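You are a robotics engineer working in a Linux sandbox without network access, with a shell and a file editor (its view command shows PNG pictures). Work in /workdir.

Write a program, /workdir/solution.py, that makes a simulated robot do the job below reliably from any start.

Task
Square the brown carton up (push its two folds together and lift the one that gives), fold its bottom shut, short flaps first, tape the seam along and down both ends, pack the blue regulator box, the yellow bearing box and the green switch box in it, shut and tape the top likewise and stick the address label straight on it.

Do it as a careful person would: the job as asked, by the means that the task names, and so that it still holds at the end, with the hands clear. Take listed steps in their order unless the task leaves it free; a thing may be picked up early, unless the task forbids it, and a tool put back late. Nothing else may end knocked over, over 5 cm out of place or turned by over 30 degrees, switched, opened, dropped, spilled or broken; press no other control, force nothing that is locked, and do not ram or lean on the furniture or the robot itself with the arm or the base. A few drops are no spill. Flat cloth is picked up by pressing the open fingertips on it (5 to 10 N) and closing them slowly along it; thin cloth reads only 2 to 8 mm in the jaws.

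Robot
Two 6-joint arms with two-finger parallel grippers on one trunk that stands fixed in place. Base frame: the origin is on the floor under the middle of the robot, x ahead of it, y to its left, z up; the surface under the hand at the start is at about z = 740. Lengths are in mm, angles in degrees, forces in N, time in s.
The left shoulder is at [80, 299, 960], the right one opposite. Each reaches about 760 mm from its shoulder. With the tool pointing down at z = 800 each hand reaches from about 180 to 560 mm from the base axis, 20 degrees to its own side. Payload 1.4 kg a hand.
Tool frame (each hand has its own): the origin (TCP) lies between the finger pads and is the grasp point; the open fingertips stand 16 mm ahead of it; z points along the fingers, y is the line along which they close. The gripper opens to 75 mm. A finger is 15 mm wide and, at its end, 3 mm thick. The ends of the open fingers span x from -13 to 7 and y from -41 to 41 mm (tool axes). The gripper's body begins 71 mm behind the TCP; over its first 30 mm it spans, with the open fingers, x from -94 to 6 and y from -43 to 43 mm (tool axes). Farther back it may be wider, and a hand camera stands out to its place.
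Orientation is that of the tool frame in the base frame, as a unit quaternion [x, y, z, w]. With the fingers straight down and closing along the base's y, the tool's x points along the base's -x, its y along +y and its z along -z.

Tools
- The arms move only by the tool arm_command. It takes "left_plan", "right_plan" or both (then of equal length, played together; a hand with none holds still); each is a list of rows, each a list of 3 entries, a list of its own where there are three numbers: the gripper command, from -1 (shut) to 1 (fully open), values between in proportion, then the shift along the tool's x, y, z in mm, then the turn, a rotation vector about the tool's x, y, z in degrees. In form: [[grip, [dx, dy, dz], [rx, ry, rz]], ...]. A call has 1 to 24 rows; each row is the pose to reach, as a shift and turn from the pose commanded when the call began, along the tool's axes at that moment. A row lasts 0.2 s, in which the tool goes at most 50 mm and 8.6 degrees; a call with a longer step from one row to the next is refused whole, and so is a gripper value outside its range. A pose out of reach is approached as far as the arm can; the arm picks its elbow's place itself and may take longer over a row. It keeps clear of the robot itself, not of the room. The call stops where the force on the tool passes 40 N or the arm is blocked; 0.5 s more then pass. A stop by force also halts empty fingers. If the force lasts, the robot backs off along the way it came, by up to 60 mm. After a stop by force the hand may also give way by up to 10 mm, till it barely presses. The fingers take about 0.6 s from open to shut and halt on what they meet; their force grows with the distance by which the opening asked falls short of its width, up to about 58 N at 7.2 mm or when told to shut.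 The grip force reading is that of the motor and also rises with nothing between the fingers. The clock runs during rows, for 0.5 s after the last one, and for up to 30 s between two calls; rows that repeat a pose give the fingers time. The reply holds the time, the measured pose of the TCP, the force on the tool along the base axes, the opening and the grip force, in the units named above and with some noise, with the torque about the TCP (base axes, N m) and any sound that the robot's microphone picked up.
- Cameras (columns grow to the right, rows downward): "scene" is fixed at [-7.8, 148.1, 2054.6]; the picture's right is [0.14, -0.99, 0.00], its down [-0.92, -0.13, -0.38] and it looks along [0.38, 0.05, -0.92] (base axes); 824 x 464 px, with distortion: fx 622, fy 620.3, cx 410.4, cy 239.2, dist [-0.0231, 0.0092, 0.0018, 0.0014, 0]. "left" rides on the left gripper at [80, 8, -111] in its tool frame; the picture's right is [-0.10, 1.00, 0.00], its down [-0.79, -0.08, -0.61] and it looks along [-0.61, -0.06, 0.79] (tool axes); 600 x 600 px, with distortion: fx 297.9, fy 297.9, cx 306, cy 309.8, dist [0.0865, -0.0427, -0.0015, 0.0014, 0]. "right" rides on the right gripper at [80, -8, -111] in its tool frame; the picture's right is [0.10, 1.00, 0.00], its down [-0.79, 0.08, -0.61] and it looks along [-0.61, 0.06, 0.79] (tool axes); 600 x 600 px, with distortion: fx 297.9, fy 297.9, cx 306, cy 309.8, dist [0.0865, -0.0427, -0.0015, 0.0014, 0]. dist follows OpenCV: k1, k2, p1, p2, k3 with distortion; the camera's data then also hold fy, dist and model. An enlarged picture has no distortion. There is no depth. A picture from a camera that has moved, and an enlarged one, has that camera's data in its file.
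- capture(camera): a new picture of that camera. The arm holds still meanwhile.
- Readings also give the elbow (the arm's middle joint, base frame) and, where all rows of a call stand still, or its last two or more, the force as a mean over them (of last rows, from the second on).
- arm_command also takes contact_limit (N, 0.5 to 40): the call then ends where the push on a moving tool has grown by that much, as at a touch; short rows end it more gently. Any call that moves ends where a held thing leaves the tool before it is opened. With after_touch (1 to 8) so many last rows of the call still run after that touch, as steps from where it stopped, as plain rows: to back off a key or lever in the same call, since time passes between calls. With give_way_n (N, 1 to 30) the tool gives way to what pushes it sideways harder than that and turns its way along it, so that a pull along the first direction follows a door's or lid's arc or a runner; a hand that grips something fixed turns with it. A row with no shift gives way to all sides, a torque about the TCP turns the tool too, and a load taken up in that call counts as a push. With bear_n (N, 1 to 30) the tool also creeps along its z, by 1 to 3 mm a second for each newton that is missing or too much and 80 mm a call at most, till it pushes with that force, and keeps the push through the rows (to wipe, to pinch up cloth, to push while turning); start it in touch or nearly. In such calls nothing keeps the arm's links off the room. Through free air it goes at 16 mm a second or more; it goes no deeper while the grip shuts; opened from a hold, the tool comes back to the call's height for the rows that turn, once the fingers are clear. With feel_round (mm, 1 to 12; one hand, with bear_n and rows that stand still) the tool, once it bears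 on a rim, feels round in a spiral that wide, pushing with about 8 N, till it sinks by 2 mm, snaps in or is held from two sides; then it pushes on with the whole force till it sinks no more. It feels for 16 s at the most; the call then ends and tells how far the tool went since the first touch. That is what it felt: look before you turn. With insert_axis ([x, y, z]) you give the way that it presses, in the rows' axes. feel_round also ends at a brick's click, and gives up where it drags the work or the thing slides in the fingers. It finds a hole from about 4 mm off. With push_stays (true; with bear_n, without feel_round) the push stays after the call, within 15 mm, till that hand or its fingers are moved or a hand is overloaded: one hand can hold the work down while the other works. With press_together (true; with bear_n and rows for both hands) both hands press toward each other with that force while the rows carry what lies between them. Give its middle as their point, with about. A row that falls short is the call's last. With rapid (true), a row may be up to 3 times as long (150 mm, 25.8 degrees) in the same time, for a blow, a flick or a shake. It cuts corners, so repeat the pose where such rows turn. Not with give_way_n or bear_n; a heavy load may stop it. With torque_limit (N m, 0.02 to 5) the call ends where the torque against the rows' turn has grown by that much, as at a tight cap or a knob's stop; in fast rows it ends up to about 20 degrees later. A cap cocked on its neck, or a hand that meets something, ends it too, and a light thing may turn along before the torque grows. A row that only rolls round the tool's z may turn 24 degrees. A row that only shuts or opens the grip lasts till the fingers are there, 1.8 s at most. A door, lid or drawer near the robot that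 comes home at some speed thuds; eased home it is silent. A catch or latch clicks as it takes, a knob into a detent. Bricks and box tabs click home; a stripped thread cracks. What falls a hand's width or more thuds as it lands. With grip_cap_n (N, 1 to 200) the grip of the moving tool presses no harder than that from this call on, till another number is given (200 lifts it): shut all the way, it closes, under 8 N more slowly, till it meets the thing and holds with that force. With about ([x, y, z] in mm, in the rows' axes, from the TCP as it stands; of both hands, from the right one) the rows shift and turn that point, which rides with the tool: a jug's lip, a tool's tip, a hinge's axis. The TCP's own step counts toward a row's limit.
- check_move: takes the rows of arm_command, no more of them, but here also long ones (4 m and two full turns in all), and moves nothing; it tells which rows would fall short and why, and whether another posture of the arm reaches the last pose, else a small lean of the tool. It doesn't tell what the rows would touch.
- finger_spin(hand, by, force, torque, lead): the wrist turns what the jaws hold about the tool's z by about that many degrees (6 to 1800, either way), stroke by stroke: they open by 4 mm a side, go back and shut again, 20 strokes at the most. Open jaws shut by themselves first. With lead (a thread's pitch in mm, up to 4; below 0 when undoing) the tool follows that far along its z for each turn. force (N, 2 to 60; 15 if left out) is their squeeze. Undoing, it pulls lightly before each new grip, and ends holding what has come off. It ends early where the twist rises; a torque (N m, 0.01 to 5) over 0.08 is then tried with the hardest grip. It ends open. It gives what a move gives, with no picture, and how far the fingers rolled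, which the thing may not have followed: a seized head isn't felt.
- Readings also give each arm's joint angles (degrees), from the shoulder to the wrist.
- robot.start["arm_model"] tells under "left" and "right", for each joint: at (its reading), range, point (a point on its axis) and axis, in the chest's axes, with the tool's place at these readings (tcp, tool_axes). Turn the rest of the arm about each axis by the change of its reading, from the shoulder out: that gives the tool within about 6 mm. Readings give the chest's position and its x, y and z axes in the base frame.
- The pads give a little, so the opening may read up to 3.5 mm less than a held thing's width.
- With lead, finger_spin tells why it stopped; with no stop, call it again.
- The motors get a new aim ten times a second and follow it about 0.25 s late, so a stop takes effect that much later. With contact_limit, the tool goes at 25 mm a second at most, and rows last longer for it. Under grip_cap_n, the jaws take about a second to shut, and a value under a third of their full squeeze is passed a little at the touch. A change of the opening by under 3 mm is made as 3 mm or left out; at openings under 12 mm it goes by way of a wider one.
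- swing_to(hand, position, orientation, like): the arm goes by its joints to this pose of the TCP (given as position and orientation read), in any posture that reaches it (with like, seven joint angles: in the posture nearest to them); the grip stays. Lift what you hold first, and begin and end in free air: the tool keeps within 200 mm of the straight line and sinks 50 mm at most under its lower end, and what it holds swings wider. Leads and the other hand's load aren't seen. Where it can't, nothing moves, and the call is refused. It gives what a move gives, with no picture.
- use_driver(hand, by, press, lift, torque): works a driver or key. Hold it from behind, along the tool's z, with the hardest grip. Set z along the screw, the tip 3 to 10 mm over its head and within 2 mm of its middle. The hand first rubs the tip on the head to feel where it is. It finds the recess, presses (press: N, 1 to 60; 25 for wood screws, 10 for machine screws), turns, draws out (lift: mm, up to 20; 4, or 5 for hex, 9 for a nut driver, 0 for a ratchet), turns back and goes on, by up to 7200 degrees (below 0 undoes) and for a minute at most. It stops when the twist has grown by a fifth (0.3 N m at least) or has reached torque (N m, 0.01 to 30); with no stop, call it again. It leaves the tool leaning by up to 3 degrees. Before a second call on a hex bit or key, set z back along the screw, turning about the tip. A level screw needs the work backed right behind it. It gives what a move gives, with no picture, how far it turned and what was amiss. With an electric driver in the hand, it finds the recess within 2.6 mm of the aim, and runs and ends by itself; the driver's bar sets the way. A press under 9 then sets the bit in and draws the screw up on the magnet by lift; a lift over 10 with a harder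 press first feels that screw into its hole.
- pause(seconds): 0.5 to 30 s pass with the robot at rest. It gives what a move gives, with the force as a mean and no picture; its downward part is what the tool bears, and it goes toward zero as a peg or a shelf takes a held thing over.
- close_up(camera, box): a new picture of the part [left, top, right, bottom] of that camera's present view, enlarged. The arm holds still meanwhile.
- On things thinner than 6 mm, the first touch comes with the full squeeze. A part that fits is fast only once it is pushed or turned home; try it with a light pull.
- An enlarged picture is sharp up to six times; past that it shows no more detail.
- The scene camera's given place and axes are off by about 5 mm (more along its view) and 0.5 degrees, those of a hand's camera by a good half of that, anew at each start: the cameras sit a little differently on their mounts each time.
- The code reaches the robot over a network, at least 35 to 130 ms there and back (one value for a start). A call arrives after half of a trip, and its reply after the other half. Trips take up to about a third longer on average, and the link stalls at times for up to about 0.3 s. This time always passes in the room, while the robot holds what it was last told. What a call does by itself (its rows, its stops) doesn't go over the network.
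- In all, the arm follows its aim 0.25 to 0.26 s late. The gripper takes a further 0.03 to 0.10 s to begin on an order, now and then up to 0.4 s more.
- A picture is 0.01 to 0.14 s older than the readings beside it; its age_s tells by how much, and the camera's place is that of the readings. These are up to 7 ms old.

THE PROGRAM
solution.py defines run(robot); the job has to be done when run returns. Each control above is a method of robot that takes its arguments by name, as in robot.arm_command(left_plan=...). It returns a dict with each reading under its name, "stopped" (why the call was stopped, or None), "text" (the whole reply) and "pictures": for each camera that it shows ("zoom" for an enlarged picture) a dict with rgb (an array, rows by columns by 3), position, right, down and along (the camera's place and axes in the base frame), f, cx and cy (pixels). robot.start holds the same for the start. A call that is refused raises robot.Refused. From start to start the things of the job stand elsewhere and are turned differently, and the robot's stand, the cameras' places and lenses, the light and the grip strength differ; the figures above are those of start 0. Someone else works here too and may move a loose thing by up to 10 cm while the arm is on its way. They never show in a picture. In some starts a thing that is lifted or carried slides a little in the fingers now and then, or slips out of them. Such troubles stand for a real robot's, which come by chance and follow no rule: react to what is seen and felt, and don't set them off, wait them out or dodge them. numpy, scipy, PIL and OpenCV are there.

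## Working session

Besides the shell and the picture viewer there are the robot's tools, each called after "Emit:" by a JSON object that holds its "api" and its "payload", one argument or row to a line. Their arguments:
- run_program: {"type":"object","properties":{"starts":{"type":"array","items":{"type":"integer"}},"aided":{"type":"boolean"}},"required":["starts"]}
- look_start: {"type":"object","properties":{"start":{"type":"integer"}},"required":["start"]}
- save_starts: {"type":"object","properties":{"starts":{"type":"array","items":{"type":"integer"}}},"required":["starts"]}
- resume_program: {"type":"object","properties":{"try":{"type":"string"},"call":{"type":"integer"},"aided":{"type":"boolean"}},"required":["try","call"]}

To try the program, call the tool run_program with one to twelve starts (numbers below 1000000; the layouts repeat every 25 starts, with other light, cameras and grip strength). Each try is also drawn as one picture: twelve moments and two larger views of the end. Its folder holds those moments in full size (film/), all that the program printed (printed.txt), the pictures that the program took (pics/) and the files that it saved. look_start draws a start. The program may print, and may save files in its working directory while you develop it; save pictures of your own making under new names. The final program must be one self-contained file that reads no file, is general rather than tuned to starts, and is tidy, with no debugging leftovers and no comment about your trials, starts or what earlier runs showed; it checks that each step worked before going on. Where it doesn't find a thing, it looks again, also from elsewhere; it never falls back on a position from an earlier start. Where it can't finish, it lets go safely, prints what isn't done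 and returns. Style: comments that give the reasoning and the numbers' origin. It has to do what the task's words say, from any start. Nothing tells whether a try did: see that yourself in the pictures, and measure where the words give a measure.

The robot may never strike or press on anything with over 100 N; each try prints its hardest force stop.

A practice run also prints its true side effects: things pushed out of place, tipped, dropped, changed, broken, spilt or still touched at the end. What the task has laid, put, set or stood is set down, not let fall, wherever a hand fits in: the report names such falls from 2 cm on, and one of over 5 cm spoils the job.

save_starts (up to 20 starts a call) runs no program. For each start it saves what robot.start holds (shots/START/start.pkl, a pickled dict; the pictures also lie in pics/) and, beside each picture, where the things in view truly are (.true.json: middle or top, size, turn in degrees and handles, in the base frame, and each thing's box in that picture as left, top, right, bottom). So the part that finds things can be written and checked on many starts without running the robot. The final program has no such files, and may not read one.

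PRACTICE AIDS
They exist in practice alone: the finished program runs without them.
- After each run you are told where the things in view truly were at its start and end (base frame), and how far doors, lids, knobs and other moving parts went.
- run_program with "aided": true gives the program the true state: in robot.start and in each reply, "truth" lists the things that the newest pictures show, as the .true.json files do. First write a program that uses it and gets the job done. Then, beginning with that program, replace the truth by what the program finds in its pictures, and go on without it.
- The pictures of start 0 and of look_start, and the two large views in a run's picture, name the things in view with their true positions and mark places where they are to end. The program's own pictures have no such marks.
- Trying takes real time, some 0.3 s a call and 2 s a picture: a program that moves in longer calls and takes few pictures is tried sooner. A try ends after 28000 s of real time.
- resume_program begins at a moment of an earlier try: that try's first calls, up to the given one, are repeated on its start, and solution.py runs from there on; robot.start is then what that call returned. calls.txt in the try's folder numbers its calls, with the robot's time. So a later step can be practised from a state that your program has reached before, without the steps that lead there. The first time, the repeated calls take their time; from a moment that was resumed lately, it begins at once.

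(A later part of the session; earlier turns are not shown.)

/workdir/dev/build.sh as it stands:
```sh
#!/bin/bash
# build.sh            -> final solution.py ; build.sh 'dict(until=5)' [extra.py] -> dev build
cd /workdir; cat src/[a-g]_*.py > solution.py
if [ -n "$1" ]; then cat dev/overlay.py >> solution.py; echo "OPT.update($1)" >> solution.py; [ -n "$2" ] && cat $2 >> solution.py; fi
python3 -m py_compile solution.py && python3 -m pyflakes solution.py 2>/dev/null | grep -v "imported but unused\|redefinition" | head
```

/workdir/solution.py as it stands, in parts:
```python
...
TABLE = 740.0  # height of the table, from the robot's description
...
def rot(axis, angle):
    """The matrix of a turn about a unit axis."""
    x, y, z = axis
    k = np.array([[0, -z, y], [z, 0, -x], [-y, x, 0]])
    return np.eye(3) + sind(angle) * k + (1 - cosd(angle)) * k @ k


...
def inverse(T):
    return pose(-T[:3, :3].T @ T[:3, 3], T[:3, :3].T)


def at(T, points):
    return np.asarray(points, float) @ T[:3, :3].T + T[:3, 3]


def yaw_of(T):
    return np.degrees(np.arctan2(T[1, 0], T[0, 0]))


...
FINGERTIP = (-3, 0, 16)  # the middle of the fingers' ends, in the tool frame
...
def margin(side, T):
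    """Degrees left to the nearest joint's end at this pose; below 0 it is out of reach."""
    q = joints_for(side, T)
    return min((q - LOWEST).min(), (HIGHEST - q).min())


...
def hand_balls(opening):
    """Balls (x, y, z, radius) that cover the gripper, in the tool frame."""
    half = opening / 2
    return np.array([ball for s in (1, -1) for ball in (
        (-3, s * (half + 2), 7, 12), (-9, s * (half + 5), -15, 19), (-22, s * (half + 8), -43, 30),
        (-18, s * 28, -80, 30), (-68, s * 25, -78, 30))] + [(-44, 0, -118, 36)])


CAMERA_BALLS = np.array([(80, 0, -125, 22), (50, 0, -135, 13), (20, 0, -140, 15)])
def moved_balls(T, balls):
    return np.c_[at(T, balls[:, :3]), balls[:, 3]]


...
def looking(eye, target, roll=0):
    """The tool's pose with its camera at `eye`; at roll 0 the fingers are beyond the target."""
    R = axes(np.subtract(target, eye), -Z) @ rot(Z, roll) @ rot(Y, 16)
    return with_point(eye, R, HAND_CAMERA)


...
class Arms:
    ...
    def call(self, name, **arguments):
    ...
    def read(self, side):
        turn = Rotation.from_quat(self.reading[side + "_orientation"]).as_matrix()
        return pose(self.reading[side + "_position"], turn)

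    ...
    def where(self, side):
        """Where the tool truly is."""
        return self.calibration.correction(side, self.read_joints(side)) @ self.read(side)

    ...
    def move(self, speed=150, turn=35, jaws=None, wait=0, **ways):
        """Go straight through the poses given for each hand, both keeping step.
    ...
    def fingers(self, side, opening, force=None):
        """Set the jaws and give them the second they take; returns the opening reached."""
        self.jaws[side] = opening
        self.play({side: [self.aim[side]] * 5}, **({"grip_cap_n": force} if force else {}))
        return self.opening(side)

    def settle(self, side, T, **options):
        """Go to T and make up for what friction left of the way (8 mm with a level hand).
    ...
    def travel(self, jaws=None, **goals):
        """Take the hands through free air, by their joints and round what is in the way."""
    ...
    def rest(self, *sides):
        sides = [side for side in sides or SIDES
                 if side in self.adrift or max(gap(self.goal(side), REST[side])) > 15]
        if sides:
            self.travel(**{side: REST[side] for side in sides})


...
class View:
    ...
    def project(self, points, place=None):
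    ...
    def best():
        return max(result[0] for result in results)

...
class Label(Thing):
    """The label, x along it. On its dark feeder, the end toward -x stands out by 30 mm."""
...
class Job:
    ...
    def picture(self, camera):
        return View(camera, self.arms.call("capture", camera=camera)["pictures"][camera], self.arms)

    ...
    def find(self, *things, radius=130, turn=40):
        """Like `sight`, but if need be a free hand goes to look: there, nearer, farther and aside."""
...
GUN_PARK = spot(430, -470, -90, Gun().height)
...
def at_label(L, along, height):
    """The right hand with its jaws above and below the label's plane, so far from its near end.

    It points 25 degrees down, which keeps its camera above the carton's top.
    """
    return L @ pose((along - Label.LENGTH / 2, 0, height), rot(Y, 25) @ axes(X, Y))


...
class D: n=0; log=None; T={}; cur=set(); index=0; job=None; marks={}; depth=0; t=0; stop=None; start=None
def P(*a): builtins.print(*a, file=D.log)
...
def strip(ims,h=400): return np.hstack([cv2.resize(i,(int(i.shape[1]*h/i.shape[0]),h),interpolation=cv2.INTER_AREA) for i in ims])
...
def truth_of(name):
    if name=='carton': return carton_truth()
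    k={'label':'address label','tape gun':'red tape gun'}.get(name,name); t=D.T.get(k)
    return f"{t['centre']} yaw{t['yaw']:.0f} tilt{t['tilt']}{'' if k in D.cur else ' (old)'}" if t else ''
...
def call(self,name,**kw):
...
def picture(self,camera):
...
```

```bash
cd /workdir; cat src/c_vision.py
```

```text
# ---------------------------------------------------------------------------- pictures

class Calibration:
    """How far the cameras' given places and the joints' readings are off.

    Each camera has a shift and a turn, and each arm six joint offsets. The spreads are those of
    the robot's description: 5 mm and 0.5 degrees for the scene camera, a good half of that for
    a hand's, and a few degrees at the tool. The last three values, shared by the arms, are the
    degrees per N m by which their own weight bends them; a stretched arm hangs 11 mm lower for it.
    """

    SLOTS = {"scene": np.r_[0:6], "left": np.r_[6:18, 30:33], "right": np.r_[18:33]}
    SPREAD = np.array([6] * 3 + [0.5] * 3 + ([4] * 3 + [0.3] * 3 + [1.5] * 3 + [2] * 3) * 2
                      + [0.04, 0.03, 0.1])

    def __init__(self):
        self.values, self.made = np.r_[np.zeros(30), 0.06, 0.1, 0.3], False
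        self.certainty = np.diag(1 / self.SPREAD ** 2)  # the inverse of the covariance
        self.grey = {}  # the table's colour in each camera

    def offsets(self, side, q, values=None):
        mine = (self.values if values is None else values)[self.SLOTS[side]]
        return mine[6:12] + np.r_[0, mine[12:] * own_weight(side, q), 0, 0]

    def correction(self, side, q, values=None):
        """The motion that takes the tool from where it is read to where it is."""
        return tool_at(side, q + self.offsets(side, q, values)) @ inverse(tool_at(side, q))


def unglared(value, light, usual):
    """The glossy things pale where they mirror the lamp; they grow as much brighter than usual."""
    return value * np.clip(light / usual, 1, 2)


# Colours by a = ln(R / B) and b = ln(G / sqrt(R B)), both less the table's, and by brightness as
# a share of the table's. a and b hardly change with light or shade. Measured (a, b): board
# (0.55, 0.06), tape (1.05, 0.12), wooden furniture (0.5, -0.02), red (0.95, -0.38),
# yellow (1.1, 0.37), green (-0.12, 0.4), blue (-0.85, 0). Each ramp lies between neighbours.
# The floor under the table is as brown as board, but darker.
COLOURS = {
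    "table": lambda a, b, light: ramp(light, 0.35, 0.6) * ramp(np.hypot(a, b), 0.3, 0.15),
    "board": lambda a, b, light: (ramp(a, 0.14, 0.42) * ramp(abs(b - 0.11 * a - 0.005), 0.072, 0.045)
                                  * ramp(light, 0.14, 0.27)),
    "warmth": lambda a, b, light: a,
    "red": lambda a, b, light: ramp(unglared(-b, light, 0.6), 0.12, 0.26) * ramp(a, 0.1, 0.25),
    "yellow": lambda a, b, light: ramp(b - 0.11 * a, 0.05, 0.14) * ramp(a, 0.25, 0.55),
    "green": lambda a, b, light: ramp(unglared(b, light, 0.6), 0.1, 0.28) * ramp(a, 0.3, 0.1),
    "blue": lambda a, b, light: ramp(unglared(-a, light, 0.6), 0.2, 0.55),
    "pale": lambda a, b, light: ramp(light, 0.5, 0.95) * ramp(abs(a), 0.42, 0.14),
}


def sample(image, pixels):
    """Values between pixels; nan outside the picture."""
    grid = np.nan_to_num(pixels, nan=-9).astype(np.float32).reshape(-1, pixels.shape[-2], 2)
    values = cv2.remap(image, grid, None, cv2.INTER_LINEAR, borderValue=(np.nan,) * 3)
    return values.reshape(pixels.shape[:-1] + image.shape[2:])


class View:
    """One picture, with its camera's data and with the robot's own parts marked as hidden."""

    def __init__(self, camera, picture, arms):
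        self.camera, self.calibration = camera, arms.calibration
        self.rgb = picture["rgb"]
        self.given = pose(picture["position"],
                          np.column_stack([picture[k] for k in ("right", "down", "along")]))
        self.focal = np.array([picture["f"], picture.get("fy", picture["f"])])
        self.centre = np.array([picture["cx"], picture["cy"]])
        self.lens = picture.get("dist", np.zeros(5))
        self.maps = {}
        if camera in SIDES:
            self.joints, self.tool = arms.read_joints(camera), arms.read(camera)
        balls = both(lambda side: arms.balls(side, arms.true_joints(side)))
        fingers = np.zeros((0, 4))
        if camera in SIDES:
            fingers = moved_balls(arms.where(camera), hand_balls(arms.opening(camera)))
            balls[camera] = arm_balls(camera, arms.true_joints(camera))
        self.hidden = self.covered_by(np.vstack(list(balls.values())))
        self.behind_fingers = self.covered_by(fingers)

    def place(self, values=None):
        """The camera's true pose, by the calibration or by other values for it."""
        values = self.calibration.values if values is None else values
        mine = values[Calibration.SLOTS[self.camera]]
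        if self.camera == "scene":
            return pose(self.given[:3, 3] + mine[:3], rot_by(mine[3:]) @ self.given[:3, :3])
        return (self.calibration.correction(self.camera, self.joints, values)
                @ self.given @ pose(mine[:3], rot_by(mine[3:6])))

    def project(self, points, place=None):
        local = at(inverse(self.place() if place is None else place), points)
        x, y = np.moveaxis(local[..., :2] / np.maximum(local[..., 2:], 1), -1, 0)
        k1, k2, p1, p2, k3 = self.lens
        # Past the picture's corners (r2 = 2.2) the lens polynomial folds back.
        r2 = np.where(x * x + y * y < 2.2, x * x + y * y, np.nan)
        k = 1 + r2 * (k1 + r2 * (k2 + r2 * k3))
        bent = [x * k + 2 * p1 * x * y + p2 * (r2 + 2 * x * x),
                y * k + 2 * p2 * x * y + p1 * (r2 + 2 * y * y)]
        return np.stack(bent, -1) * self.focal + self.centre

    def rays(self):
        """The directions of every sixth pixel, which is fine enough for masks."""
        rows, columns = self.rgb.shape[:2]
        v, u = np.mgrid[3:rows:6, 3:columns:6]
        bent = (np.stack([u, v], -1) - self.centre) / self.focal
        flat = cv2.undistortPoints(bent.reshape(-1, 1, 2), np.eye(3), np.array(self.lens))
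        return unit(np.dstack([flat.reshape(bent.shape), np.ones(u.shape)])) @ self.place()[:3, :3].T

    def covered_by(self, balls):
        """The mask of the rays that meet any of the balls, grown by 5 mm."""
        centres = balls[:, :3] - self.place()[:3, 3]
        along = self.rays() @ centres.T
        hit = (along > 0) & ((centres ** 2).sum(1) - along ** 2 < (balls[:, 3] + 5) ** 2)
        return hit.any(-1).astype(np.uint8)

    def hide_behind(self, T, half, height):
        """Also mark the rays that meet a block before they have come down to this height."""
        eye, rays = self.place()[:3, 3], self.rays()
        ends = (np.array([-half, half])[:, None, None] - at(inverse(T), eye)) / (rays @ T[:3, :3])
        enters, leaves = ends.min(0).max(-1), ends.max(0).min(-1)
        self.hidden |= (0 < enters) & (enters < leaves) & (eye[2] + enters * rays[..., 2] > height)

    def full_size(self, mask):
        return cv2.resize(mask, self.rgb.shape[1::-1], interpolation=cv2.INTER_NEAREST) > 0

    def table_colour(self):
        """The median of the brighter, greyer pixels on the table ahead of the robot."""
        x, y = np.mgrid[330:680:10, -300:500:10]
        image = self.rgb.astype(np.float32)
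        image[self.full_size(self.hidden | self.behind_fingers)] = np.nan
        seen = sample(image, self.project(np.dstack([x, y, np.full(x.shape, TABLE)])))
        seen = seen[np.isfinite(seen).all(-1)] + 4
        if len(seen) < 100:
            raise Setback(f"the {self.camera} camera does not see the table")
        seen = seen[seen.mean(1) > 0.6 * np.percentile(seen.mean(1), 75)]
        warmth = np.log(seen[:, 0] / seen[:, 2])
        return np.median(seen[abs(warmth - np.percentile(warmth, 20)) < 0.12], axis=0)

    def map(self, colour):
        """Per pixel: how much it is of this colour (nan where hidden), and its brightness."""
        if colour not in self.maps:
            if self.camera not in self.calibration.grey:
                self.calibration.grey[self.camera] = self.table_colour()
            grey = self.calibration.grey[self.camera].astype(np.float32)
            even = (cv2.GaussianBlur(self.rgb.astype(np.float32), (0, 0), 0.7) + 4) / grey
            r, g, b = cv2.split(np.log(even))
            light = even.mean(-1)
            # The green share is the noisier of the two.
            share = COLOURS[colour](r - b, cv2.GaussianBlur(g - (r + b) / 2, (0, 0), 1), light)
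            # The balls are too coarse for the camera's own fingers; those are dark and grey.
            dull = cv2.GaussianBlur((light < 0.55) * (np.hypot(r - b, r - g) < 0.33) * 1.0,
                                    (0, 0), 1.5) > 0.4
            share[self.full_size(self.hidden) | dull & self.full_size(self.behind_fingers)] = np.nan
            self.maps = {colour: np.dstack([share, light]).astype(np.float32)}
        return self.maps[colour]


def fingertips(views):
    """The pixels of one hand's two open fingertips, each with the point that it shows.

    They tie the camera to the fingers. The brightest of several pictures has only them dark.
    """
    view = views[0]
    light = cv2.GaussianBlur(np.max([v.rgb.mean(-1) for v in views], axis=0), (0, 0), 0.6)
    found = []
    for tip in ((5, 39.5, 16), (5, -39.5, 16)):
        u, v = view.project(at(view.tool, tip), view.given).astype(int)
        window = light[v - 25:v + 35, u - 30:u + 30]
        bright, dark = np.median(window[:10]), np.percentile(window, 10)
        parts = cv2.connectedComponents((window < (bright + dark) / 2).astype(np.uint8))[1]
        if bright > 1.8 * dark and parts[-1].any():
            rows, columns = np.nonzero(parts == np.bincount(parts[-1])[1:].argmax() + 1)
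            top = rows.min()
            if top > 3:
                found.append((tip, (u - 30 + columns[rows <= top + 2].mean(), v - 25.5 + top)))
    return found


# ---------------------------------------------------------------------------- fitting outlines
# A model gives its flat faces, as an array (faces, 4 corners, 3), for a vector of values whose
# first three are x, y and yaw.

def edge_points(faces, spacing):
    """Points along the faces' edges, as the numbers of two corners and the share between them."""
    first = np.arange(faces.size // 3)
    second = first // 4 * 4 + (first + 1) % 4
    corners = faces.reshape(-1, 3)
    counts = np.maximum(norm(corners[first] - corners[second]) // spacing, 1).astype(int)
    share = np.concatenate([(np.arange(n) + 0.5) / n for n in counts])
    return np.repeat(first, counts), np.repeat(second, counts), share[:, None]


def meeting(faces, eye, rays):
    """Which rays from `eye` meet any of the faces."""
    sides = np.cross(faces - eye, np.roll(faces, -1, axis=1) - eye)
    sides *= np.sign(np.einsum("fk,fk->f", sides[:, 0], faces[:, 2] - eye))[:, None, None]
    return (np.einsum("...k,fek->...fe", rays, sides) > 0).all(-1).any(-1)


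def outline(faces, a, b, share, eye, focal):
    """Which edge points lie on the outline as seen from `eye`, and the way out from each."""
    corners = faces.reshape(-1, 3)
    rays = corners[a] * (1 - share) + corners[b] * share - eye
    across = unit(np.cross(rays, corners[b] - corners[a])) * norm(rays)[:, None] / focal
    # Slivers and slits a few pixels wide are lost in the blur.
    near, far = meeting(faces, eye, rays + np.multiply.outer([(-2, 2), (-6, 6)], across))
    on = (near[0] != near[1]) & (near == far).all(0)
    return on, across * np.where(near[0], 1, -1)[:, None]


def find_edges(image, pixels, normals, reach):
    """How far out along each normal the colour ends; nan where it does not, and which were hidden."""
    steps = np.arange(-reach - 5, reach + 6)
    lines = sample(image, pixels[:, None] + steps[:, None] * normals[:, None])
    share, light = lines[..., 0], lines[..., 1]
    n = 2 * reach + 1
    fall = sum(share[:, 5 - k:5 - k + n] - share[:, 5 + k:5 + k + n] for k in (2, 3, 4)) / 3
    fall = np.nan_to_num(fall, nan=-1)
    best = (fall - 0.3 * np.abs(steps[5:-5]) / max(reach, 8)).argmax(1)
    row, window = np.arange(len(best))[:, None], best[:, None] + np.arange(1, 10)
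    share, light = share[row, window], light[row, window]
    # Against a dark ground the colour bleeds outward, so brightness has a say in the last pixel.
    inside = np.minimum(share / np.maximum(share[:, :3].max(1), 0.3)[:, None], 1)
    inside *= ramp(light / light[:, :3].min(1)[:, None], 0.3, 0.8)
    first = inside[:, :4].argmax(1)
    offset = steps[best + 1] - 0.5 + first + (inside * (np.arange(9) >= first[:, None])).sum(1)
    hidden = np.isnan(lines[:, reach:reach + 11, 0]).any(1)
    return np.where(fall[row[:, 0], best] > 0.5, offset, np.nan), hidden


def absorb(slopes, misses, weights, normals):
    """One view's normal equations. The whole view may be off by 0.8 pixels, which is allowed for."""
    A = np.c_[slopes, normals]
    H, g = A.T @ (A * weights[:, None]), A.T @ (misses * weights)
    K = H[:-2, -2:] @ np.linalg.inv(H[-2:, -2:] + np.eye(2) / 0.8 ** 2)
    return H[:-2, :-2] - K @ H[-2:, :-2], g[:-2] - K @ g[-2:]


def fit(model, guess, views, calibrate=False):
    """Move the model till its outline lies on the colour's edges, sought ever less far (mm).

    Returns the share of the outline in sight that agrees, and the values. With `calibrate`, the
    calibration is fitted along with the model, and kept if the outline agrees. Till there is
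    one, the views disagree by 20 mm, so it is always fitted along.
    """
    calibration = views[0].calibration
    n = len(guess)
    start = np.r_[guess, calibration.values]
    prior = np.zeros((len(start), len(start)))
    prior[:n, :n], prior[n:, n:] = np.diag(1.0 / np.square(model.spread)), calibration.certainty
    tips = []
    for side in SIDES if calibrate else ():
        own = [view for view in views if view.camera == side]
        tips += [(own[0], *tip) for tip in fingertips(own)] if own else []
    loose = calibrate or not calibration.made
    free = len(start) if loose else n
    state = start.copy()
    nudges = np.eye(len(start)) * 0.05
    for reach in np.repeat((40, 25, 15, 8, 4, 3) if loose else (25, 15, 8, 4, 3), 2):
        faces = model.faces(state[:n])
        a, b, share = edge_points(faces, model.spacing)
        corners = np.array([faces] + [model.faces((state + d)[:n]) for d in nudges[:n]])
        corners = corners.reshape(n + 1, -1, 3)
        points = corners[:, a] * (1 - share) + corners[:, b] * share
        H, g = prior.copy(), prior @ (start - state)
        agreeing = in_sight = 0
        for view in views:
            place = view.place(state[n:])
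            on, outward = outline(faces, a, b, share, place[:3, 3], view.focal[0])
            on &= np.isfinite(view.project(points[0] + outward, place) + view.project(points[0], place))[:, 0]
            if not on.any():
                continue
            pixels = view.project(points[:, on], place)
            along = view.project(points[0, on] + unit(corners[0, b] - corners[0, a])[on], place)
            normals = unit(np.nan_to_num(along - pixels[0])[:, ::-1] * (1, -1))
            step = view.project(points[0, on] + outward[on], place) - pixels[0]
            normals *= np.sign((normals * step).sum(1))[:, None]
            per_mm = view.focal[0] / norm(points[0, on] - place[:3, 3])
            far = int(np.clip(reach * np.median(per_mm), 4, 60))
            misses, hidden = find_edges(view.map(model.colour), pixels[0], normals, far)
            agreeing += (np.abs(misses[~hidden]) < 1.5 + 2.5 * per_mm[~hidden]).sum()
            in_sight += (~hidden).sum()
            slopes = np.zeros((len(misses), len(start)))
            slopes[:, :n] = ((pixels[1:] - pixels[0]) * normals).sum(-1).T / 0.05
            for i in n + Calibration.SLOTS[view.camera] if loose else ():
                moved = view.project(points[0, on], view.place((state + nudges[i])[n:]))
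                slopes[:, i] = ((moved - pixels[0]) * normals).sum(-1) / 0.05
            good = np.isfinite(misses + slopes.sum(1))
            # An edge is off by 2 pixels and 2.5 mm; far misses count less.
            weights = 1 / ((2 ** 2 + (2.5 * per_mm[good]) ** 2) * (1 + (misses[good] / (0.15 * far + 0.8)) ** 2))
            view_H, view_g = absorb(slopes[good], misses[good], weights, normals[good])
            H, g = H + view_H, g + view_g
        for view, tip, pixel in tips:
            def seen(values):
                mount = values[Calibration.SLOTS[view.camera]]
                return view.project(at(view.tool, tip), view.given @ pose(mount[:3], rot_by(mount[3:6])))
            slopes = np.array([seen((state + d)[n:]) - seen(state[n:]) for d in nudges]) / 0.05
            H, g = H + slopes @ slopes.T, g + slopes @ (pixel - seen(state[n:]))
        state[:free] += np.linalg.solve(H[:free, :free], g[:free])
    # The few points added count against a fit that rests on very little.
    support = agreeing / (in_sight + 8)
    if calibrate and support >= model.enough:
        calibration.values, calibration.made = state[n:], True
        calibration.certainty = H[n:, n:] - H[n:, :n] @ np.linalg.solve(H[:n, :n], H[:n, n:])
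    return support, state[:n]


def search(model, views, radius, turn):
    """The three best places for the model within a radius and a turn, by the colour it covers."""
    guess, step = model.values, model.spacing
    points, weights = model.probes(np.r_[0, 0, 0, guess[3:]])
    n, rim = int(radius // step), int(norm(points[:, :2]).max() // step) + 1
    grid = np.dstack(np.mgrid[-n - rim:n + rim + 1, -n - rim:n + rim + 1]) * step + guess[:2]
    heights = np.round(points[:, 2] / step) * step
    layers = {}
    for height in set(heights):
        plane = np.dstack([grid, np.full(grid.shape[:2], height)])
        seen = np.array([sample(view.map(model.colour), view.project(plane))[..., 0] for view in views])
        # The mean over the views; a place that none of them shows tells a little against.
        layers[height] = (np.nansum(seen, axis=0) + 0.03) / (np.isfinite(seen).sum(0) + 0.1)
    yaws = guess[2] + np.arange(-turn, turn + 1, 10)
    scores = np.zeros((len(yaws), 2 * n + 1, 2 * n + 1))
    for score, yaw in zip(scores, yaws):
        cells = np.round(at(spot(0, 0, yaw), points)[:, :2] / step).astype(int) + rim
        for (i, j), height, weight in zip(cells, heights, weights):
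            score += weight * layers[height][i:i + 2 * n + 1, j:j + 2 * n + 1]
    for _ in range(3):
        k, i, j = np.unravel_index(scores.argmax(), scores.shape)
        yield np.r_[grid[i + rim, j + rim], yaws[k], guess[3:]]
        scores[max(k - 2, 0):k + 3, max(i - 2, 0):i + 3, max(j - 2, 0):j + 3] = -np.inf


def coverage(model, values, views):
    """By how much area the model's silhouette covers more of its colour than of others."""
    faces, total = model.faces(values), 0
    for view in views:
        eye = view.place()[:3, 3]
        seen = view.map(model.colour)[3::6, 3::6, 0][meeting(faces, eye, view.rays())]
        total += np.nansum(seen - 0.5) * (norm(faces.mean((0, 1)) - eye) / view.focal[0]) ** 2
    return total


def locate(models, views, radius, turn):
    """The support, values and model of the best fit: where a model is expected, else round there."""
    def best():
        return max(result[0] for result in results)

    results = [(*fit(model, model.values, views), model) for model in models]
    searches = [search(model, views, radius, turn) for model in models]
    for _ in range(3):
        if best() < models[0].plenty:
            results += [(*fit(model, next(places), views), model) for model, places in zip(models, searches)]
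    # Models that differ by a flap share most of their outline, and a wrong fit can tuck what does
    # not agree behind an arm. So the area decides, and of near equals the first is taken.
    rivals = [result for result in results if result[0] >= min(best(), max(models[0].enough, best() - 0.15))]
    areas = [coverage(model, values, views) for _, values, model in rivals]
    return next(result for result, area in zip(rivals, areas) if area >= max(areas) - 0.02 * abs(area))


def table_edge(views):
    """A frame on the table's near edge, x inward: the line along which its colour begins."""
    x, y = np.mgrid[130:480:3, -250:450:10]
    lines = []
    for turn in range(-50, 51, 2):
        points = at(spot(0, 0, turn), np.dstack([x, y, 0 * x]))
        seen = np.array([sample(view.map("table"), view.project(points))[..., 0] for view in views])
        rise = seen[:, 4:] - seen[:, :-4]
        score = np.nansum(rise, axis=(0, 2)) / (np.isfinite(rise).sum((0, 2)) + 30)
        lines.append((score.max(), turn, x[score.argmax() + 2, 0]))
    score, turn, distance = max(lines)
    if score < 0.3:
        raise Setback("the table's edge is not to be seen")
    return spot(0, 0, turn) @ pose((distance, 0, 0))
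```

```bash
cd /workdir; grep -n "peel_label" -A0 runs/082_start69/log.txt | head -40; echo; for s in 52 59 61 63 65 66 67 70 72 74; do echo == $s; awk '/STEP.*peel_label/{p=1} /STEP.*stick_label/{p=0} p' runs/082_start$s/log.txt | grep -v "margin" | head -14 | cut -c1-170; done; cat tmp/x1.py
```

```text
662:STEP 810 t=1399 [23] peel_label  #0
--
664:    816 peel_label:1950 r tip[629   6 870] e[ 1 -2  5] r[-0 -0  0] F[ 0 -1  0] o43.9
--
667:    820 peel_label:1953 r tip[648  -1 828] e[-2 -2  4] r[-0 -0  0] F[-7 -4  2] o43.9
--
669:    821 peel_label:1953 r tip[651   1 828] e[-1 -2  6] r[-0 -0  0] F[-8 -6  3] o43.9
670:    822 peel_label:1954 r tip[688 -10 833] e[-1  0  8] r[-0 -0 -0] F[-10  -5   3] o43.9
671:    823 peel_label:1954 r tip[688 -10 833] e[-2  1 13] r[-0 -1 -0] F[-13  -7   5] o43.9
672:    824 peel_label:1956 r tip[691 -11 828] e[ 1 -0  9] r[ 0 -1  0] F[-3 -1  2] o0.0
673:    825 peel_label:1957 r tip[691 -11 828] e[ 1 -0  9] r[ 0 -1  0] F[-1 -1  2] o0.0
--
677:    827 peel_label:1958 r tip[560  28 895] e[ 2  0 -6] r[0 0 0] F[ 5  5 -2] o0.0
678:STEP 828 t=1430 [23] peel_label  #1
679:    831 peel_label:1945 r tip[ 288 -252 1029] e[ 1 -1 -0] r[-1  0 -0] F[ 3 -3  4] o0.0
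--
681:    839 peel_label:1950 r tip[627   5 869] e[-1 -3  4] r[-0  0  1] F[-3 -3  2] o43.9
--
684:    843 peel_label:1953 r tip[650  -0 829] e[ 0 -1  5] r[-1 -0 -0] F[-8 -5  4] o43.9
--
686:    844 peel_label:1953 r tip[651   0 826] e[ 0 -2  4] r[-0 -0 -0] F[-4 -4  1] o43.9
687:    845 peel_label:1954 r tip[688 -10 832] e[-1  1  7] r[-0 -0  0] F[-12  -6   3] o43.9
688:    846 peel_label:1954 r tip[688  -9 832] e[-2  2 12] r[-0 -0 -0] F[-8 -3  5] o43.5
689:    847 peel_label:1956 r tip[691 -10 828] e[1 0 8] r[-0 -0 -0] F[-5 -3  1] o0.0
690:    848 peel_label:1957 r tip[691 -10 828] e[1 0 8] r[-0 -0 -0] F[-4 -2  1] o0.0
--
694:    850 peel_label:1958 r tip[560  27 893] e[ 2 -0 -8] r[0 0 0] F[ 5  6 -3] o0.0
695:STEP 851 t=1473 [23] peel_label  #2
696:    854 peel_label:1945 r tip[ 288 -253 1029] e[ 1 -2  0] r[-0 -0 -0] F[ 2 -2  3] o0.0
--
698:    862 peel_label:1950 r tip[627   5 869] e[-1 -3  3] r[-0  1  1] F[-4 -4  1] o44.5
--
701:    866 peel_label:1953 r tip[649  -1 829] e[-1 -2  5] r[-0 -0  0] F[-7 -4  2] o44.5
--
703:    867 peel_label:1953 r tip[651   0 827] e[-1 -2  5] r[-0 -0  0] F[-6 -4  2] o44.5
704:    868 peel_label:1954 r tip[688  -9 835] e[-1  1 10] r[ 0 -1 -0] F[-1  0  0] o44.5
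705:    869 peel_label:1954 r tip[688  -9 834] e[-1  3 15] r[ 0 -1 -0] F[-10  -6   5] o44.5
706:    870 peel_label:1956 r tip[691  -9 827] e[ 1  2 10] r[ 0 -1  0] F[-1  0  1] o0.0
707:    871 peel_label:1957 r tip[691  -9 827] e[1 2 9] r[ 0 -1  0] F[-1  1  1] o0.0
--

== 52
STEP 825 t=1403 [23] peel_label  #0
  see 828 Label#0 slr s=0.89 [731.8   0.9   0.9] (0.3s) TRUE 
    830 peel_label:1950 r tip[627  -6 869] e[ 1 -2  1] r[-0  0  0] F[-2 -2  2] o43.7
  see 833 Label#0 slr s=0.87 [733.1   0.9   1.1] (0.3s) TRUE 
    834 peel_label:1953 r tip[650  -3 828] e[1 1 3] r[-0  0 -0] F[-5 -3  4] o43.7
    835 peel_label:1953 r tip[650  -3 828] e[1 1 5] r[ 0  0 -0] F[-3 -1  2] o43.7
    836 peel_label:1954 r tip[691  -1 832] e[1 1 7] r[ 1 -0 -0] F[-7 -4  3] o43.7
    837 peel_label:1954 r tip[690  -2 828] e[2 1 7] r[ 0 -0 -0] F[-2 -1  1] o43.7
    838 peel_label:1956 r tip[691  -2 828] e[3 2 8] r[ 1 -1 -0] F[1 1 2] o0.0
    839 peel_label:1957 r tip[691  -2 828] e[3 2 8] r[ 1 -1 -0] F[1 1 1] o0.0
    841 peel_label:1958 r tip[559  -4 903] e[ 3  1 -5] r[-0 -0  0] F[ 3  1 -3] o0.0
STEP 842 t=1432 [23] peel_label  #1
    844 peel_label:1945 r tip[ 290 -251 1028] e[ 3 -1 -1] r[-0 -0 -0] F[1 1 0] o0.0
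== 59
STEP 814 t=1377 [23] peel_label  #0
  see 817 Label#0 slr s=0.89 [649.1 -58.5   0.1] (0.2s) TRUE 
    819 peel_label:1950 r tip[545 -60 873] e[1 1 4] r[-0  0  0] F[1 0 2] o43.7
  see 822 Label#0 slr s=0.90 [650.4 -59.   -0. ] (0.3s) TRUE 
    823 peel_label:1953 r tip[564 -61 827] e[-3  1  2] r[-0  0 -0] F[-5 -3  4] o43.7
    824 peel_label:1953 r tip[567 -61 825] e[-2  1  1] r[-0  0 -0] F[-4 -1  3] o43.7
    825 peel_label:1954 r tip[605 -59 831] e[-2  2  5] r[ 0 -1 -0] F[-5 -2  3] o43.7
    826 peel_label:1954 r tip[606 -62 823] e[-2  1  2] r[ 0 -0 -0] F[-2 -1  2] o43.7
    827 peel_label:1956 r tip[606 -62 824] e[-2  1  3] r[ 0 -0 -0] F[-2 -0  1] o0.1
    828 peel_label:1957 r tip[606 -62 824] e[-2  1  3] r[ 0 -0 -0] F[-2 -1  2] o0.1
    830 peel_label:1958 r tip[476 -60 906] e[ 2  1 -3] r[0 0 0] F[ 4  1 -3] o0.1
STEP 831 t=1406 [23] peel_label  #1
    833 peel_label:1945 r tip[ 287 -251 1025] e[-0 -0 -4] r[-0  0 -0] F[-1  2 -4] o0.1
== 61
STEP 811 t=1438 [23] peel_label  #0
  see 814 Label#0 slr s=0.73 [729.7 -65.8  25.3] (0.2s) TRUE 
    816 peel_label:1950 r tip[ 634 -115  870] e[-1 -2  2] r[-0  1  0] F[-4 -1  3] o44.0
  see 819 Label#0 slr s=0.76 [730.6 -65.5  25.4] (0.3s) TRUE 
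    820 peel_label:1953 r tip[ 656 -104  827] e[-0 -1  2] r[-0  1  0] F[-6 -3  3] o44.0
    821 peel_label:1954 r tip[693 -87 831] e[ 1 -1  6] r[ 0 -1  0] F[-8 -1  3] o44.0
    822 peel_label:1954 r tip[692 -87 825] e[ 0 -1  5] r[ 0 -0  0] F[-4 -2  2] o44.0
    823 peel_label:1956 r tip[694 -86 828] e[2 0 7] r[ 0 -1  0] F[-3 -1  3] o0.3
    824 peel_label:1957 r tip[694 -86 828] e[2 0 7] r[ 0 -1  0] F[-3 -2  2] o0.3
    826 peel_label:1958 r tip[ 574 -141  906] e[ 2  2 -2] r[ 0 -0 -0] F[ 3  1 -1] o0.3
STEP 827 t=1466 [23] peel_label  #1
    829 peel_label:1945 r tip[ 287 -250 1027] e[ 0  1 -1] r[-0  1 -0] F[ 1 -1  0] o0.3
== 63
STEP 786 t=1421 [23] peel_label  #0
  see 789 Label#0 slr s=0.91 [713.8 -53.8  -8.1] (0.2s) TRUE 
    792 peel_label:1950 r tip[608 -43 870] e[-0 -1  2] r[-0  0 -0] F[-6 -4  2] o43.7
  see 795 Label#0 slr s=0.88 [714.5 -54.3  -8.2] (0.2s) TRUE 
    796 peel_label:1953 r tip[630 -44 827] e[-1  2  2] r[-0  0 -0] F[-6 -2  3] o43.7
    797 peel_label:1953 r tip[631 -44 827] e[-1  2  3] r[-0  0 -0] F[-4 -1  3] o43.7
    798 peel_label:1954 r tip[672 -49 832] e[0 1 7] r[ 1 -1 -0] F[-6 -3  3] o43.7
    799 peel_label:1954 r tip[671 -50 826] e[-0  2  6] r[ 0 -0 -0] F[-3 -1  2] o43.7
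    800 peel_label:1956 r tip[672 -49 826] e[1 2 7] r[ 0 -1  0] F[-2  0  1] o0.0
    801 peel_label:1957 r tip[672 -49 826] e[1 2 6] r[ 0 -1  0] F[-2 -0  1] o0.0
    803 peel_label:1958 r tip[543 -32 902] e[ 3  0 -6] r[-0  0  0] F[ 4  3 -3] o0.0
STEP 804 t=1453 [23] peel_label  #1
    807 peel_label:1945 r tip[ 289 -252 1029] e[ 3 -1 -0] r[-0  0 -0] F[ 3 -1  4] o0.0
== 65
STEP 887 t=1529 [23] peel_label  #0
  see 890 Label#0 slr s=0.89 [724.  -30.3  -0.6] (0.3s) TRUE 
    892 peel_label:1950 r tip[616 -35 870] e[-3 -3  2] r[-0  1  0] F[-4 -3  2] o44.4
  see 895 Label#0 slr s=0.91 [724.7 -30.3  -0.8] (0.3s) TRUE 
    896 peel_label:1953 r tip[639 -32 828] e[-2  0  3] r[-0  1 -0] F[-8 -4  3] o44.4
    897 peel_label:1953 r tip[641 -32 826] e[-3  0  4] r[-0  1 -0] F[-5 -2  2] o44.4
    898 peel_label:1954 r tip[680 -32 832] e[-2  1  7] r[ 1 -0 -0] F[-7 -3  3] o44.4
    899 peel_label:1954 r tip[681 -33 826] e[-1  1  6] r[ 0 -0 -0] F[-5 -2  2] o44.4
    900 peel_label:1956 r tip[682 -33 825] e[-1  1  5] r[ 0 -0  0] F[-1 -1  1] o0.3
    901 peel_label:1957 r tip[682 -33 825] e[-1  1  5] r[ 0 -0  0] F[-2 -1  1] o0.3
    903 peel_label:1958 r tip[551 -30 905] e[ 2  1 -3] r[0 0 0] F[ 2  1 -2] o0.3
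STEP 904 t=1558 [23] peel_label  #1
    906 peel_label:1945 r tip[ 288 -252 1030] e[ 2 -1  1] r[-0 -0 -0] F[2 1 1] o0.3
== 66
STEP 837 t=1485 [23] peel_label  #0
  see 840 Label#0 slr s=0.90 [735.3  11.3   1.6] (0.3s) TRUE 
    842 peel_label:1950 r tip[628   2 868] e[-2 -4 -0] r[-0  0  0] F[-3 -2  2] o43.9
  see 845 Label#0 slr s=0.88 [736.3  11.9   1.6] (0.2s) TRUE 
    846 peel_label:1953 r tip[649   5 826] e[-4 -1  0] r[-0  0  0] F[-5 -3  2] o43.9
    847 peel_label:1953 r tip[654   7 828] e[-2 -0  3] r[ 0 -0 -0] F[-5 -2  2] o43.9
    848 peel_label:1954 r tip[692   6 832] e[-1 -1  6] r[ 0 -1 -0] F[-6 -2  2] o43.9
    849 peel_label:1954 r tip[693   7 827] e[-0 -2  6] r[ 0 -1 -0] F[-5 -3  1] o43.9
    850 peel_label:1956 r tip[694   8 828] e[ 1 -1  7] r[ 0 -1 -0] F[-4 -4  1] o0.4
    851 peel_label:1957 r tip[694   8 828] e[ 1 -0  7] r[ 0 -1 -0] F[-4 -2  1] o0.4
    853 peel_label:1958 r tip[563   1 902] e[ 3 -2 -6] r[-0  0  0] F[ 6  4 -4] o0.4
STEP 854 t=1515 [23] peel_label  #1
    856 peel_label:1945 r tip[ 288 -252 1028] e[ 1 -2 -1] r[-0  0 -0] F[ 2 -1 -1] o0.4
== 67
STEP 924 t=1647 [23] peel_label  #0
  see 927 Label#0 slr s=0.87 [742.3 -69.8  10.5] (0.2s) TRUE 
    929 peel_label:1950 r tip[637 -92 868] e[-2 -0  0] r[-0  1  0] F[-0  0  1] o43.6
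  see 932 Label#0 slr s=0.84 [743.5 -69.9  10.5] (0.2s) TRUE 
    933 peel_label:1953 r tip[660 -87 825] e[-2  1  0] r[-0  0 -0] F[-7 -2  3] o43.6
    934 peel_label:1954 r tip[699 -80 832] e[-2  1  6] r[ 0 -1 -0] F[-10  -2   4] o43.6
    935 peel_label:1954 r tip[700 -80 826] e[-2  1  5] r[ 0 -0 -0] F[-5 -2  3] o43.6
    936 peel_label:1956 r tip[701 -80 826] e[-1  1  6] r[ 0 -1  0] F[-4 -0  2] o0.3
    937 peel_label:1957 r tip[701 -80 826] e[-1  1  5] r[ 0 -1  0] F[-4 -1  2] o0.3
    939 peel_label:1958 r tip[ 570 -105  905] e[ 0 -0 -3] r[-0 -0  0] F[ 3  1 -3] o0.3
STEP 940 t=1675 [23] peel_label  #1
    942 peel_label:1945 r tip[ 285 -251 1025] e[-2 -1 -4] r[ 0  1 -0] F[ 1 -1  1] o0.3
== 70
STEP 829 t=1410 [23] peel_label  #0
  see 832 Label#0 slr s=0.88 [628.6 -67.9  -8.9] (0.3s) TRUE 
    835 peel_label:1950 r tip[526 -53 874] e[2 2 6] r[ 0 -0  0] F[-0 -1  2] o43.8
  see 838 Label#0 slr s=0.91 [628.9 -68.7  -9.1] (0.2s) TRUE 
    839 peel_label:1953 r tip[545 -57 828] e[-2  1  3] r[ 0  0 -0] F[-4 -2  3] o43.8
    840 peel_label:1953 r tip[547 -58 825] e[-1  1  2] r[ 0  0 -0] F[-3 -2  2] o43.8
    841 peel_label:1954 r tip[586 -63 831] e[-0  1  6] r[ 1 -1  0] F[-4 -2  2] o43.8
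    842 peel_label:1954 r tip[585 -64 825] e[-1  1  5] r[ 0 -0  0] F[-4 -1  4] o43.8
    843 peel_label:1956 r tip[587 -65 827] e[0 0 6] r[ 1 -1 -0] F[-3 -1  2] o0.2
    844 peel_label:1957 r tip[587 -65 827] e[0 0 6] r[ 1 -1 -0] F[-4 -2  3] o0.2
    846 peel_label:1958 r tip[454 -45 899] e[ 1 -1 -4] r[-0  0  0] F[ 0 -1 -1] o0.2
STEP 847 t=1440 [23] peel_label  #1
    850 peel_label:1945 r tip[ 287 -251 1026] e[ 1 -0 -3] r[-0  1 -0] F[2 1 1] o0.2
== 72
STEP 820 t=1381 [23] peel_label  #0
  see 822 Label#0 sr s=0.82 [775.4 -70.8  -3.1] (0.2s) TRUE 
    824 peel_label:1950 r tip[668 -70 870] e[-2 -2  1] r[-0  1  0] F[-3 -3  1] o44.5
  see 826 Label#0 sr s=0.82 [776.1 -70.3  -3.3] (0.2s) TRUE 
    827 peel_label:1953 r tip[690 -67 828] e[-2  3  3] r[-0  1  0] F[-7 -3  4] o44.5
    828 peel_label:1953 r tip[693 -70 826] e[-1  1  3] r[-0  0 -0] F[-4 -2  4] o44.5
    829 peel_label:1954 r tip[733 -68 832] e[0 3 7] r[ 0 -1 -0] F[-11  -4   3] o44.5
    830 peel_label:1954 r tip[733 -71 829] e[1 3 9] r[ 0 -0 -0] F[-3 -0  2] o44.5
    831 peel_label:1956 r tip[733 -71 826] e[0 3 6] r[0 0 0] F[-3 -1  2] o0.4
    832 peel_label:1957 r tip[733 -71 826] e[0 3 6] r[0 0 0] F[-3 -0  2] o0.4
    834 peel_label:1958 r tip[601 -64 903] e[ 1 -0 -6] r[0 0 0] F[ 3  1 -3] o0.4
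STEP 835 t=1409 [23] peel_label  #1
    837 peel_label:1945 r tip[ 290 -251 1029] e[ 3 -0 -0] r[-1 -0 -0] F[3 1 0] o0.4
== 74
STEP 856 t=1456 [23] peel_label  #0
  see 858 Label#0 sr s=0.88 [779.4 -60.5  -0.7] (0.3s) TRUE 
    860 peel_label:1950 r tip[672 -66 869] e[-2 -3  1] r[-0  0  0] F[-4 -2  2] o44.5
  see 862 Label#0 sr s=0.89 [780.4 -61.1  -0.7] (0.2s) TRUE 
    863 peel_label:1953 r tip[694 -61 826] e[-3  2  1] r[-0  0  0] F[-6 -3  3] o44.5
    864 peel_label:1953 r tip[697 -63 827] e[-2  1  3] r[-0  0 -0] F[-5 -0  3] o44.5
    865 peel_label:1954 r tip[737 -62 833] e[0 1 7] r[ 0 -1 -0] F[-10  -3   2] o44.5
    866 peel_label:1954 r tip[736 -63 825] e[-1  1  5] r[-0 -0 -0] F[-6 -1  2] o44.5
    867 peel_label:1956 r tip[737 -62 827] e[-0  1  7] r[ 0 -1 -0] F[-5 -2  1] o0.2
    868 peel_label:1957 r tip[737 -62 827] e[-0  1  7] r[ 0 -1 -0] F[-5 -1  2] o0.2
    870 peel_label:1958 r tip[606 -61 904] e[ 2 -0 -4] r[-0 -0  0] F[ 3  1 -2] o0.2
STEP 871 t=1484 [23] peel_label  #1
    873 peel_label:1945 r tip[ 289 -253 1028] e[ 3 -2 -0] r[-0 -0 -0] F[-1  1 -0] o0.2
def stage(job,box):
    real=job.carton; job.carton=Carton([430,-120,0,90,0,0,0,0],other_end=90)
    job.arms.blocks['carton']=real.block()
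    try:
        find_box(job,box); g,t=box_grasp(job,box,packing_place(job))
        if g is not None and not t:
            if box.values[1]>440: P('  off',take_box(job,box,g)); put_box_down(job)
            return True
        g=box_grasp(job,box,job.carton.values[:3])[0]
        if g is None: return draw_nearer(job,box)
        P('  off',take_box(job,box,g)); put_box_down(job); job.arms.rest(); find_box(job,box); return True
    finally: job.carton=real
def gun_test(job):
    job.do(move_gun,spot(520,-420,-170,Gun().height)); job.do(move_gun,GUN_PARK); return True
def plan(job):
    b,y,g=job.boxes
    return {'a':[(find_carton,),(calibrate,),(find_tools,),(move_gun,GUN_PARK),(drag_flat,),(calibrate,),(find_boxes,),(stage,b),(stage,y),(stage,g),(gun_test,),(peel_label,)]}
```

```bash
cd /workdir; sed -n 660,678p runs/082_start69/log.txt | cut -c1-200; cat > tmp/x2.py <<'EOF'
def side_pose(L):
    tgt=at(L,(-45,0,0)); best=None
    for az in range(90,150,5):
      for d in (170,210,250,300):
        for h in (20,50,80):
          for roll in (0,90,-90,180,45,-45):
            eye=tgt+rot(Z,az+yaw_of(L))@(d,0,0)+h*Z; T=looking(eye,tgt,roll)
            if margin('left',T)>5 and moved_balls(T,np.vstack([hand_balls(75),CAMERA_BALLS]))[:,2].min()>TABLE+55:
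                c=az+d/10+h/4
                if best is None or c<best[0]: best=(c,T,az,d,h,roll)
    P('  side',best[2:]); return best[1]
def snap(job,name):
    keep=job.arms.reading; ims=[]
    for cam in ('left','right'):
        v=job.picture(cam); c=v.project(at(job.label.frame,(-45,0,0))[None])[0]; w=70 if cam=='left' else 130
        box=np.clip([c-w,c+w],0,600).astype(int).ravel().tolist()
        r=job.arms.call('close_up',camera=cam,box=box); ims.append(r['pictures']['zoom']['rgb'][...,::-1])
    cv2.imwrite(f'peel_{name}.jpg',strip(ims,450)); job.arms.reading=keep
    P('  snap',name,'tip in label',at(inverse(job.label.frame),at(job.arms.where('right'),FINGERTIP))+(57,0,0),'label',job.label.values,truth_of('label'))
def peel_test(job):
    arms,label=job.arms,job.label
    arms.rest(); L=job.find(label).frame
    arms.travel(left=side_pose(L))
    arms.travel(right=at_label(L,-63,60),jaws={'right':44})
    arms.settle('right',at_label(L,-40,17)); snap(job,'a')
    arms.settle('right',at_label(L,0,17),speed=50); snap(job,'b')
    arms.move(right=at_label(L,-45,17),speed=50)
    arms.travel(right=at_label(L,-63,60),jaws={'right':75})
    arms.settle('right',at_label(L,-40,17))
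    arms.settle('right',at_label(L,0,17),speed=50); snap(job,'c')
    arms.fingers('right',30); snap(job,'d')
    arms.fingers('right',0,5); arms.fingers('right',0,200); snap(job,'e')
    arms.move(right=[at_label(L,-back,height) for back,height in ((33,20),(73,27),(113,37),(133,100))],speed=40); snap(job,'f')
    return True
def plan(job):
    return {'a':[(find_carton,),(calibrate,),(find_tools,),(move_gun,GUN_PARK),(drag_flat,),(calibrate,),(peel_test,)]}
EOF
dev/build.sh 'dict()' tmp/x2.py; cat > tmp/t_side.py <<'EOF'
exec(open('solution.py').read())
import sys
D.log=sys.stdout
for v in [(731,-22,-16.5),(780,-60,0),(628,-68,-9),(730,-65,25)]: side_pose(Label(v).frame)
EOF
python3 tmp/t_side.py
```

```text
    806 look:1147 l tip[ 290  253 1031] e[3 2 3] r[0 0 1] F[1 1 1] o0.3 | r tip[ 288 -254 1029] e[ 2 -3  1] r[-1 -0 -0] F[ 2 -1  2] o0.0
  see 809 Carton#0 slr s=0.94 [403.7 225.    1.2  90.   89.5  89.6  90.   90. ] (0.5s) TRUE 
STEP 810 t=1399 [23] peel_label  #0
  see 813 Label#0 slr s=0.90 [730.6 -19.6 -16.5] (0.3s) TRUE 
    816 peel_label:1950 r tip[629   6 870] e[ 1 -2  5] r[-0 -0  0] F[ 0 -1  0] o43.9
  see 819 Label#0 slr s=0.89 [730.8 -19.  -16.6] (0.3s) TRUE 
     margin right -1 [637.6   8.  832. ] [ 36.2  61.6  75.4  -9.4 136.2 119.1]
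    820 peel_label:1953 r tip[648  -1 828] e[-2 -2  4] r[-0 -0  0] F[-7 -4  2] o43.9
     margin right -1 [639.5   9.2 829.9] [ 36.2  62.3  74.4  -9.2 136.2 119.1]
    821 peel_label:1953 r tip[651   1 828] e[-1 -2  6] r[-0 -0  0] F[-8 -6  3] o43.9
    822 peel_label:1954 r tip[688 -10 833] e[-1  0  8] r[-0 -0 -0] F[-10  -5   3] o43.9
    823 peel_label:1954 r tip[688 -10 833] e[-2  1 13] r[-0 -1 -0] F[-13  -7   5] o43.9
    824 peel_label:1956 r tip[691 -11 828] e[ 1 -0  9] r[ 0 -1  0] F[-3 -1  2] o0.0
    825 peel_label:1957 r tip[691 -11 828] e[ 1 -0  9] r[ 0 -1  0] F[-1 -1  2] o0.0
     margin right -4 [606.   17.4 842. ] [ 39.2  56.5  82.8  -9.6 138.5 121.8]
     margin right -8 [567.6  28.8 852. ] [ 43.2  51.3  89.7  -8.3 141.5 125.9]
     margin right -10 [548.5  34.5 915. ] [ 45.3  41.9  90.1   2.6 143.  128.3]
    827 peel_label:1958 r tip[560  28 895] e[ 2  0 -6] r[0 0 0] F[ 5  5 -2] o0.0
STEP 828 t=1430 [23] peel_label  #1
  side (100, 170, 20, 45)
  side (95, 210, 20, 45)
  side (90, 170, 20, 45)
  side (90, 170, 20, 45)
```

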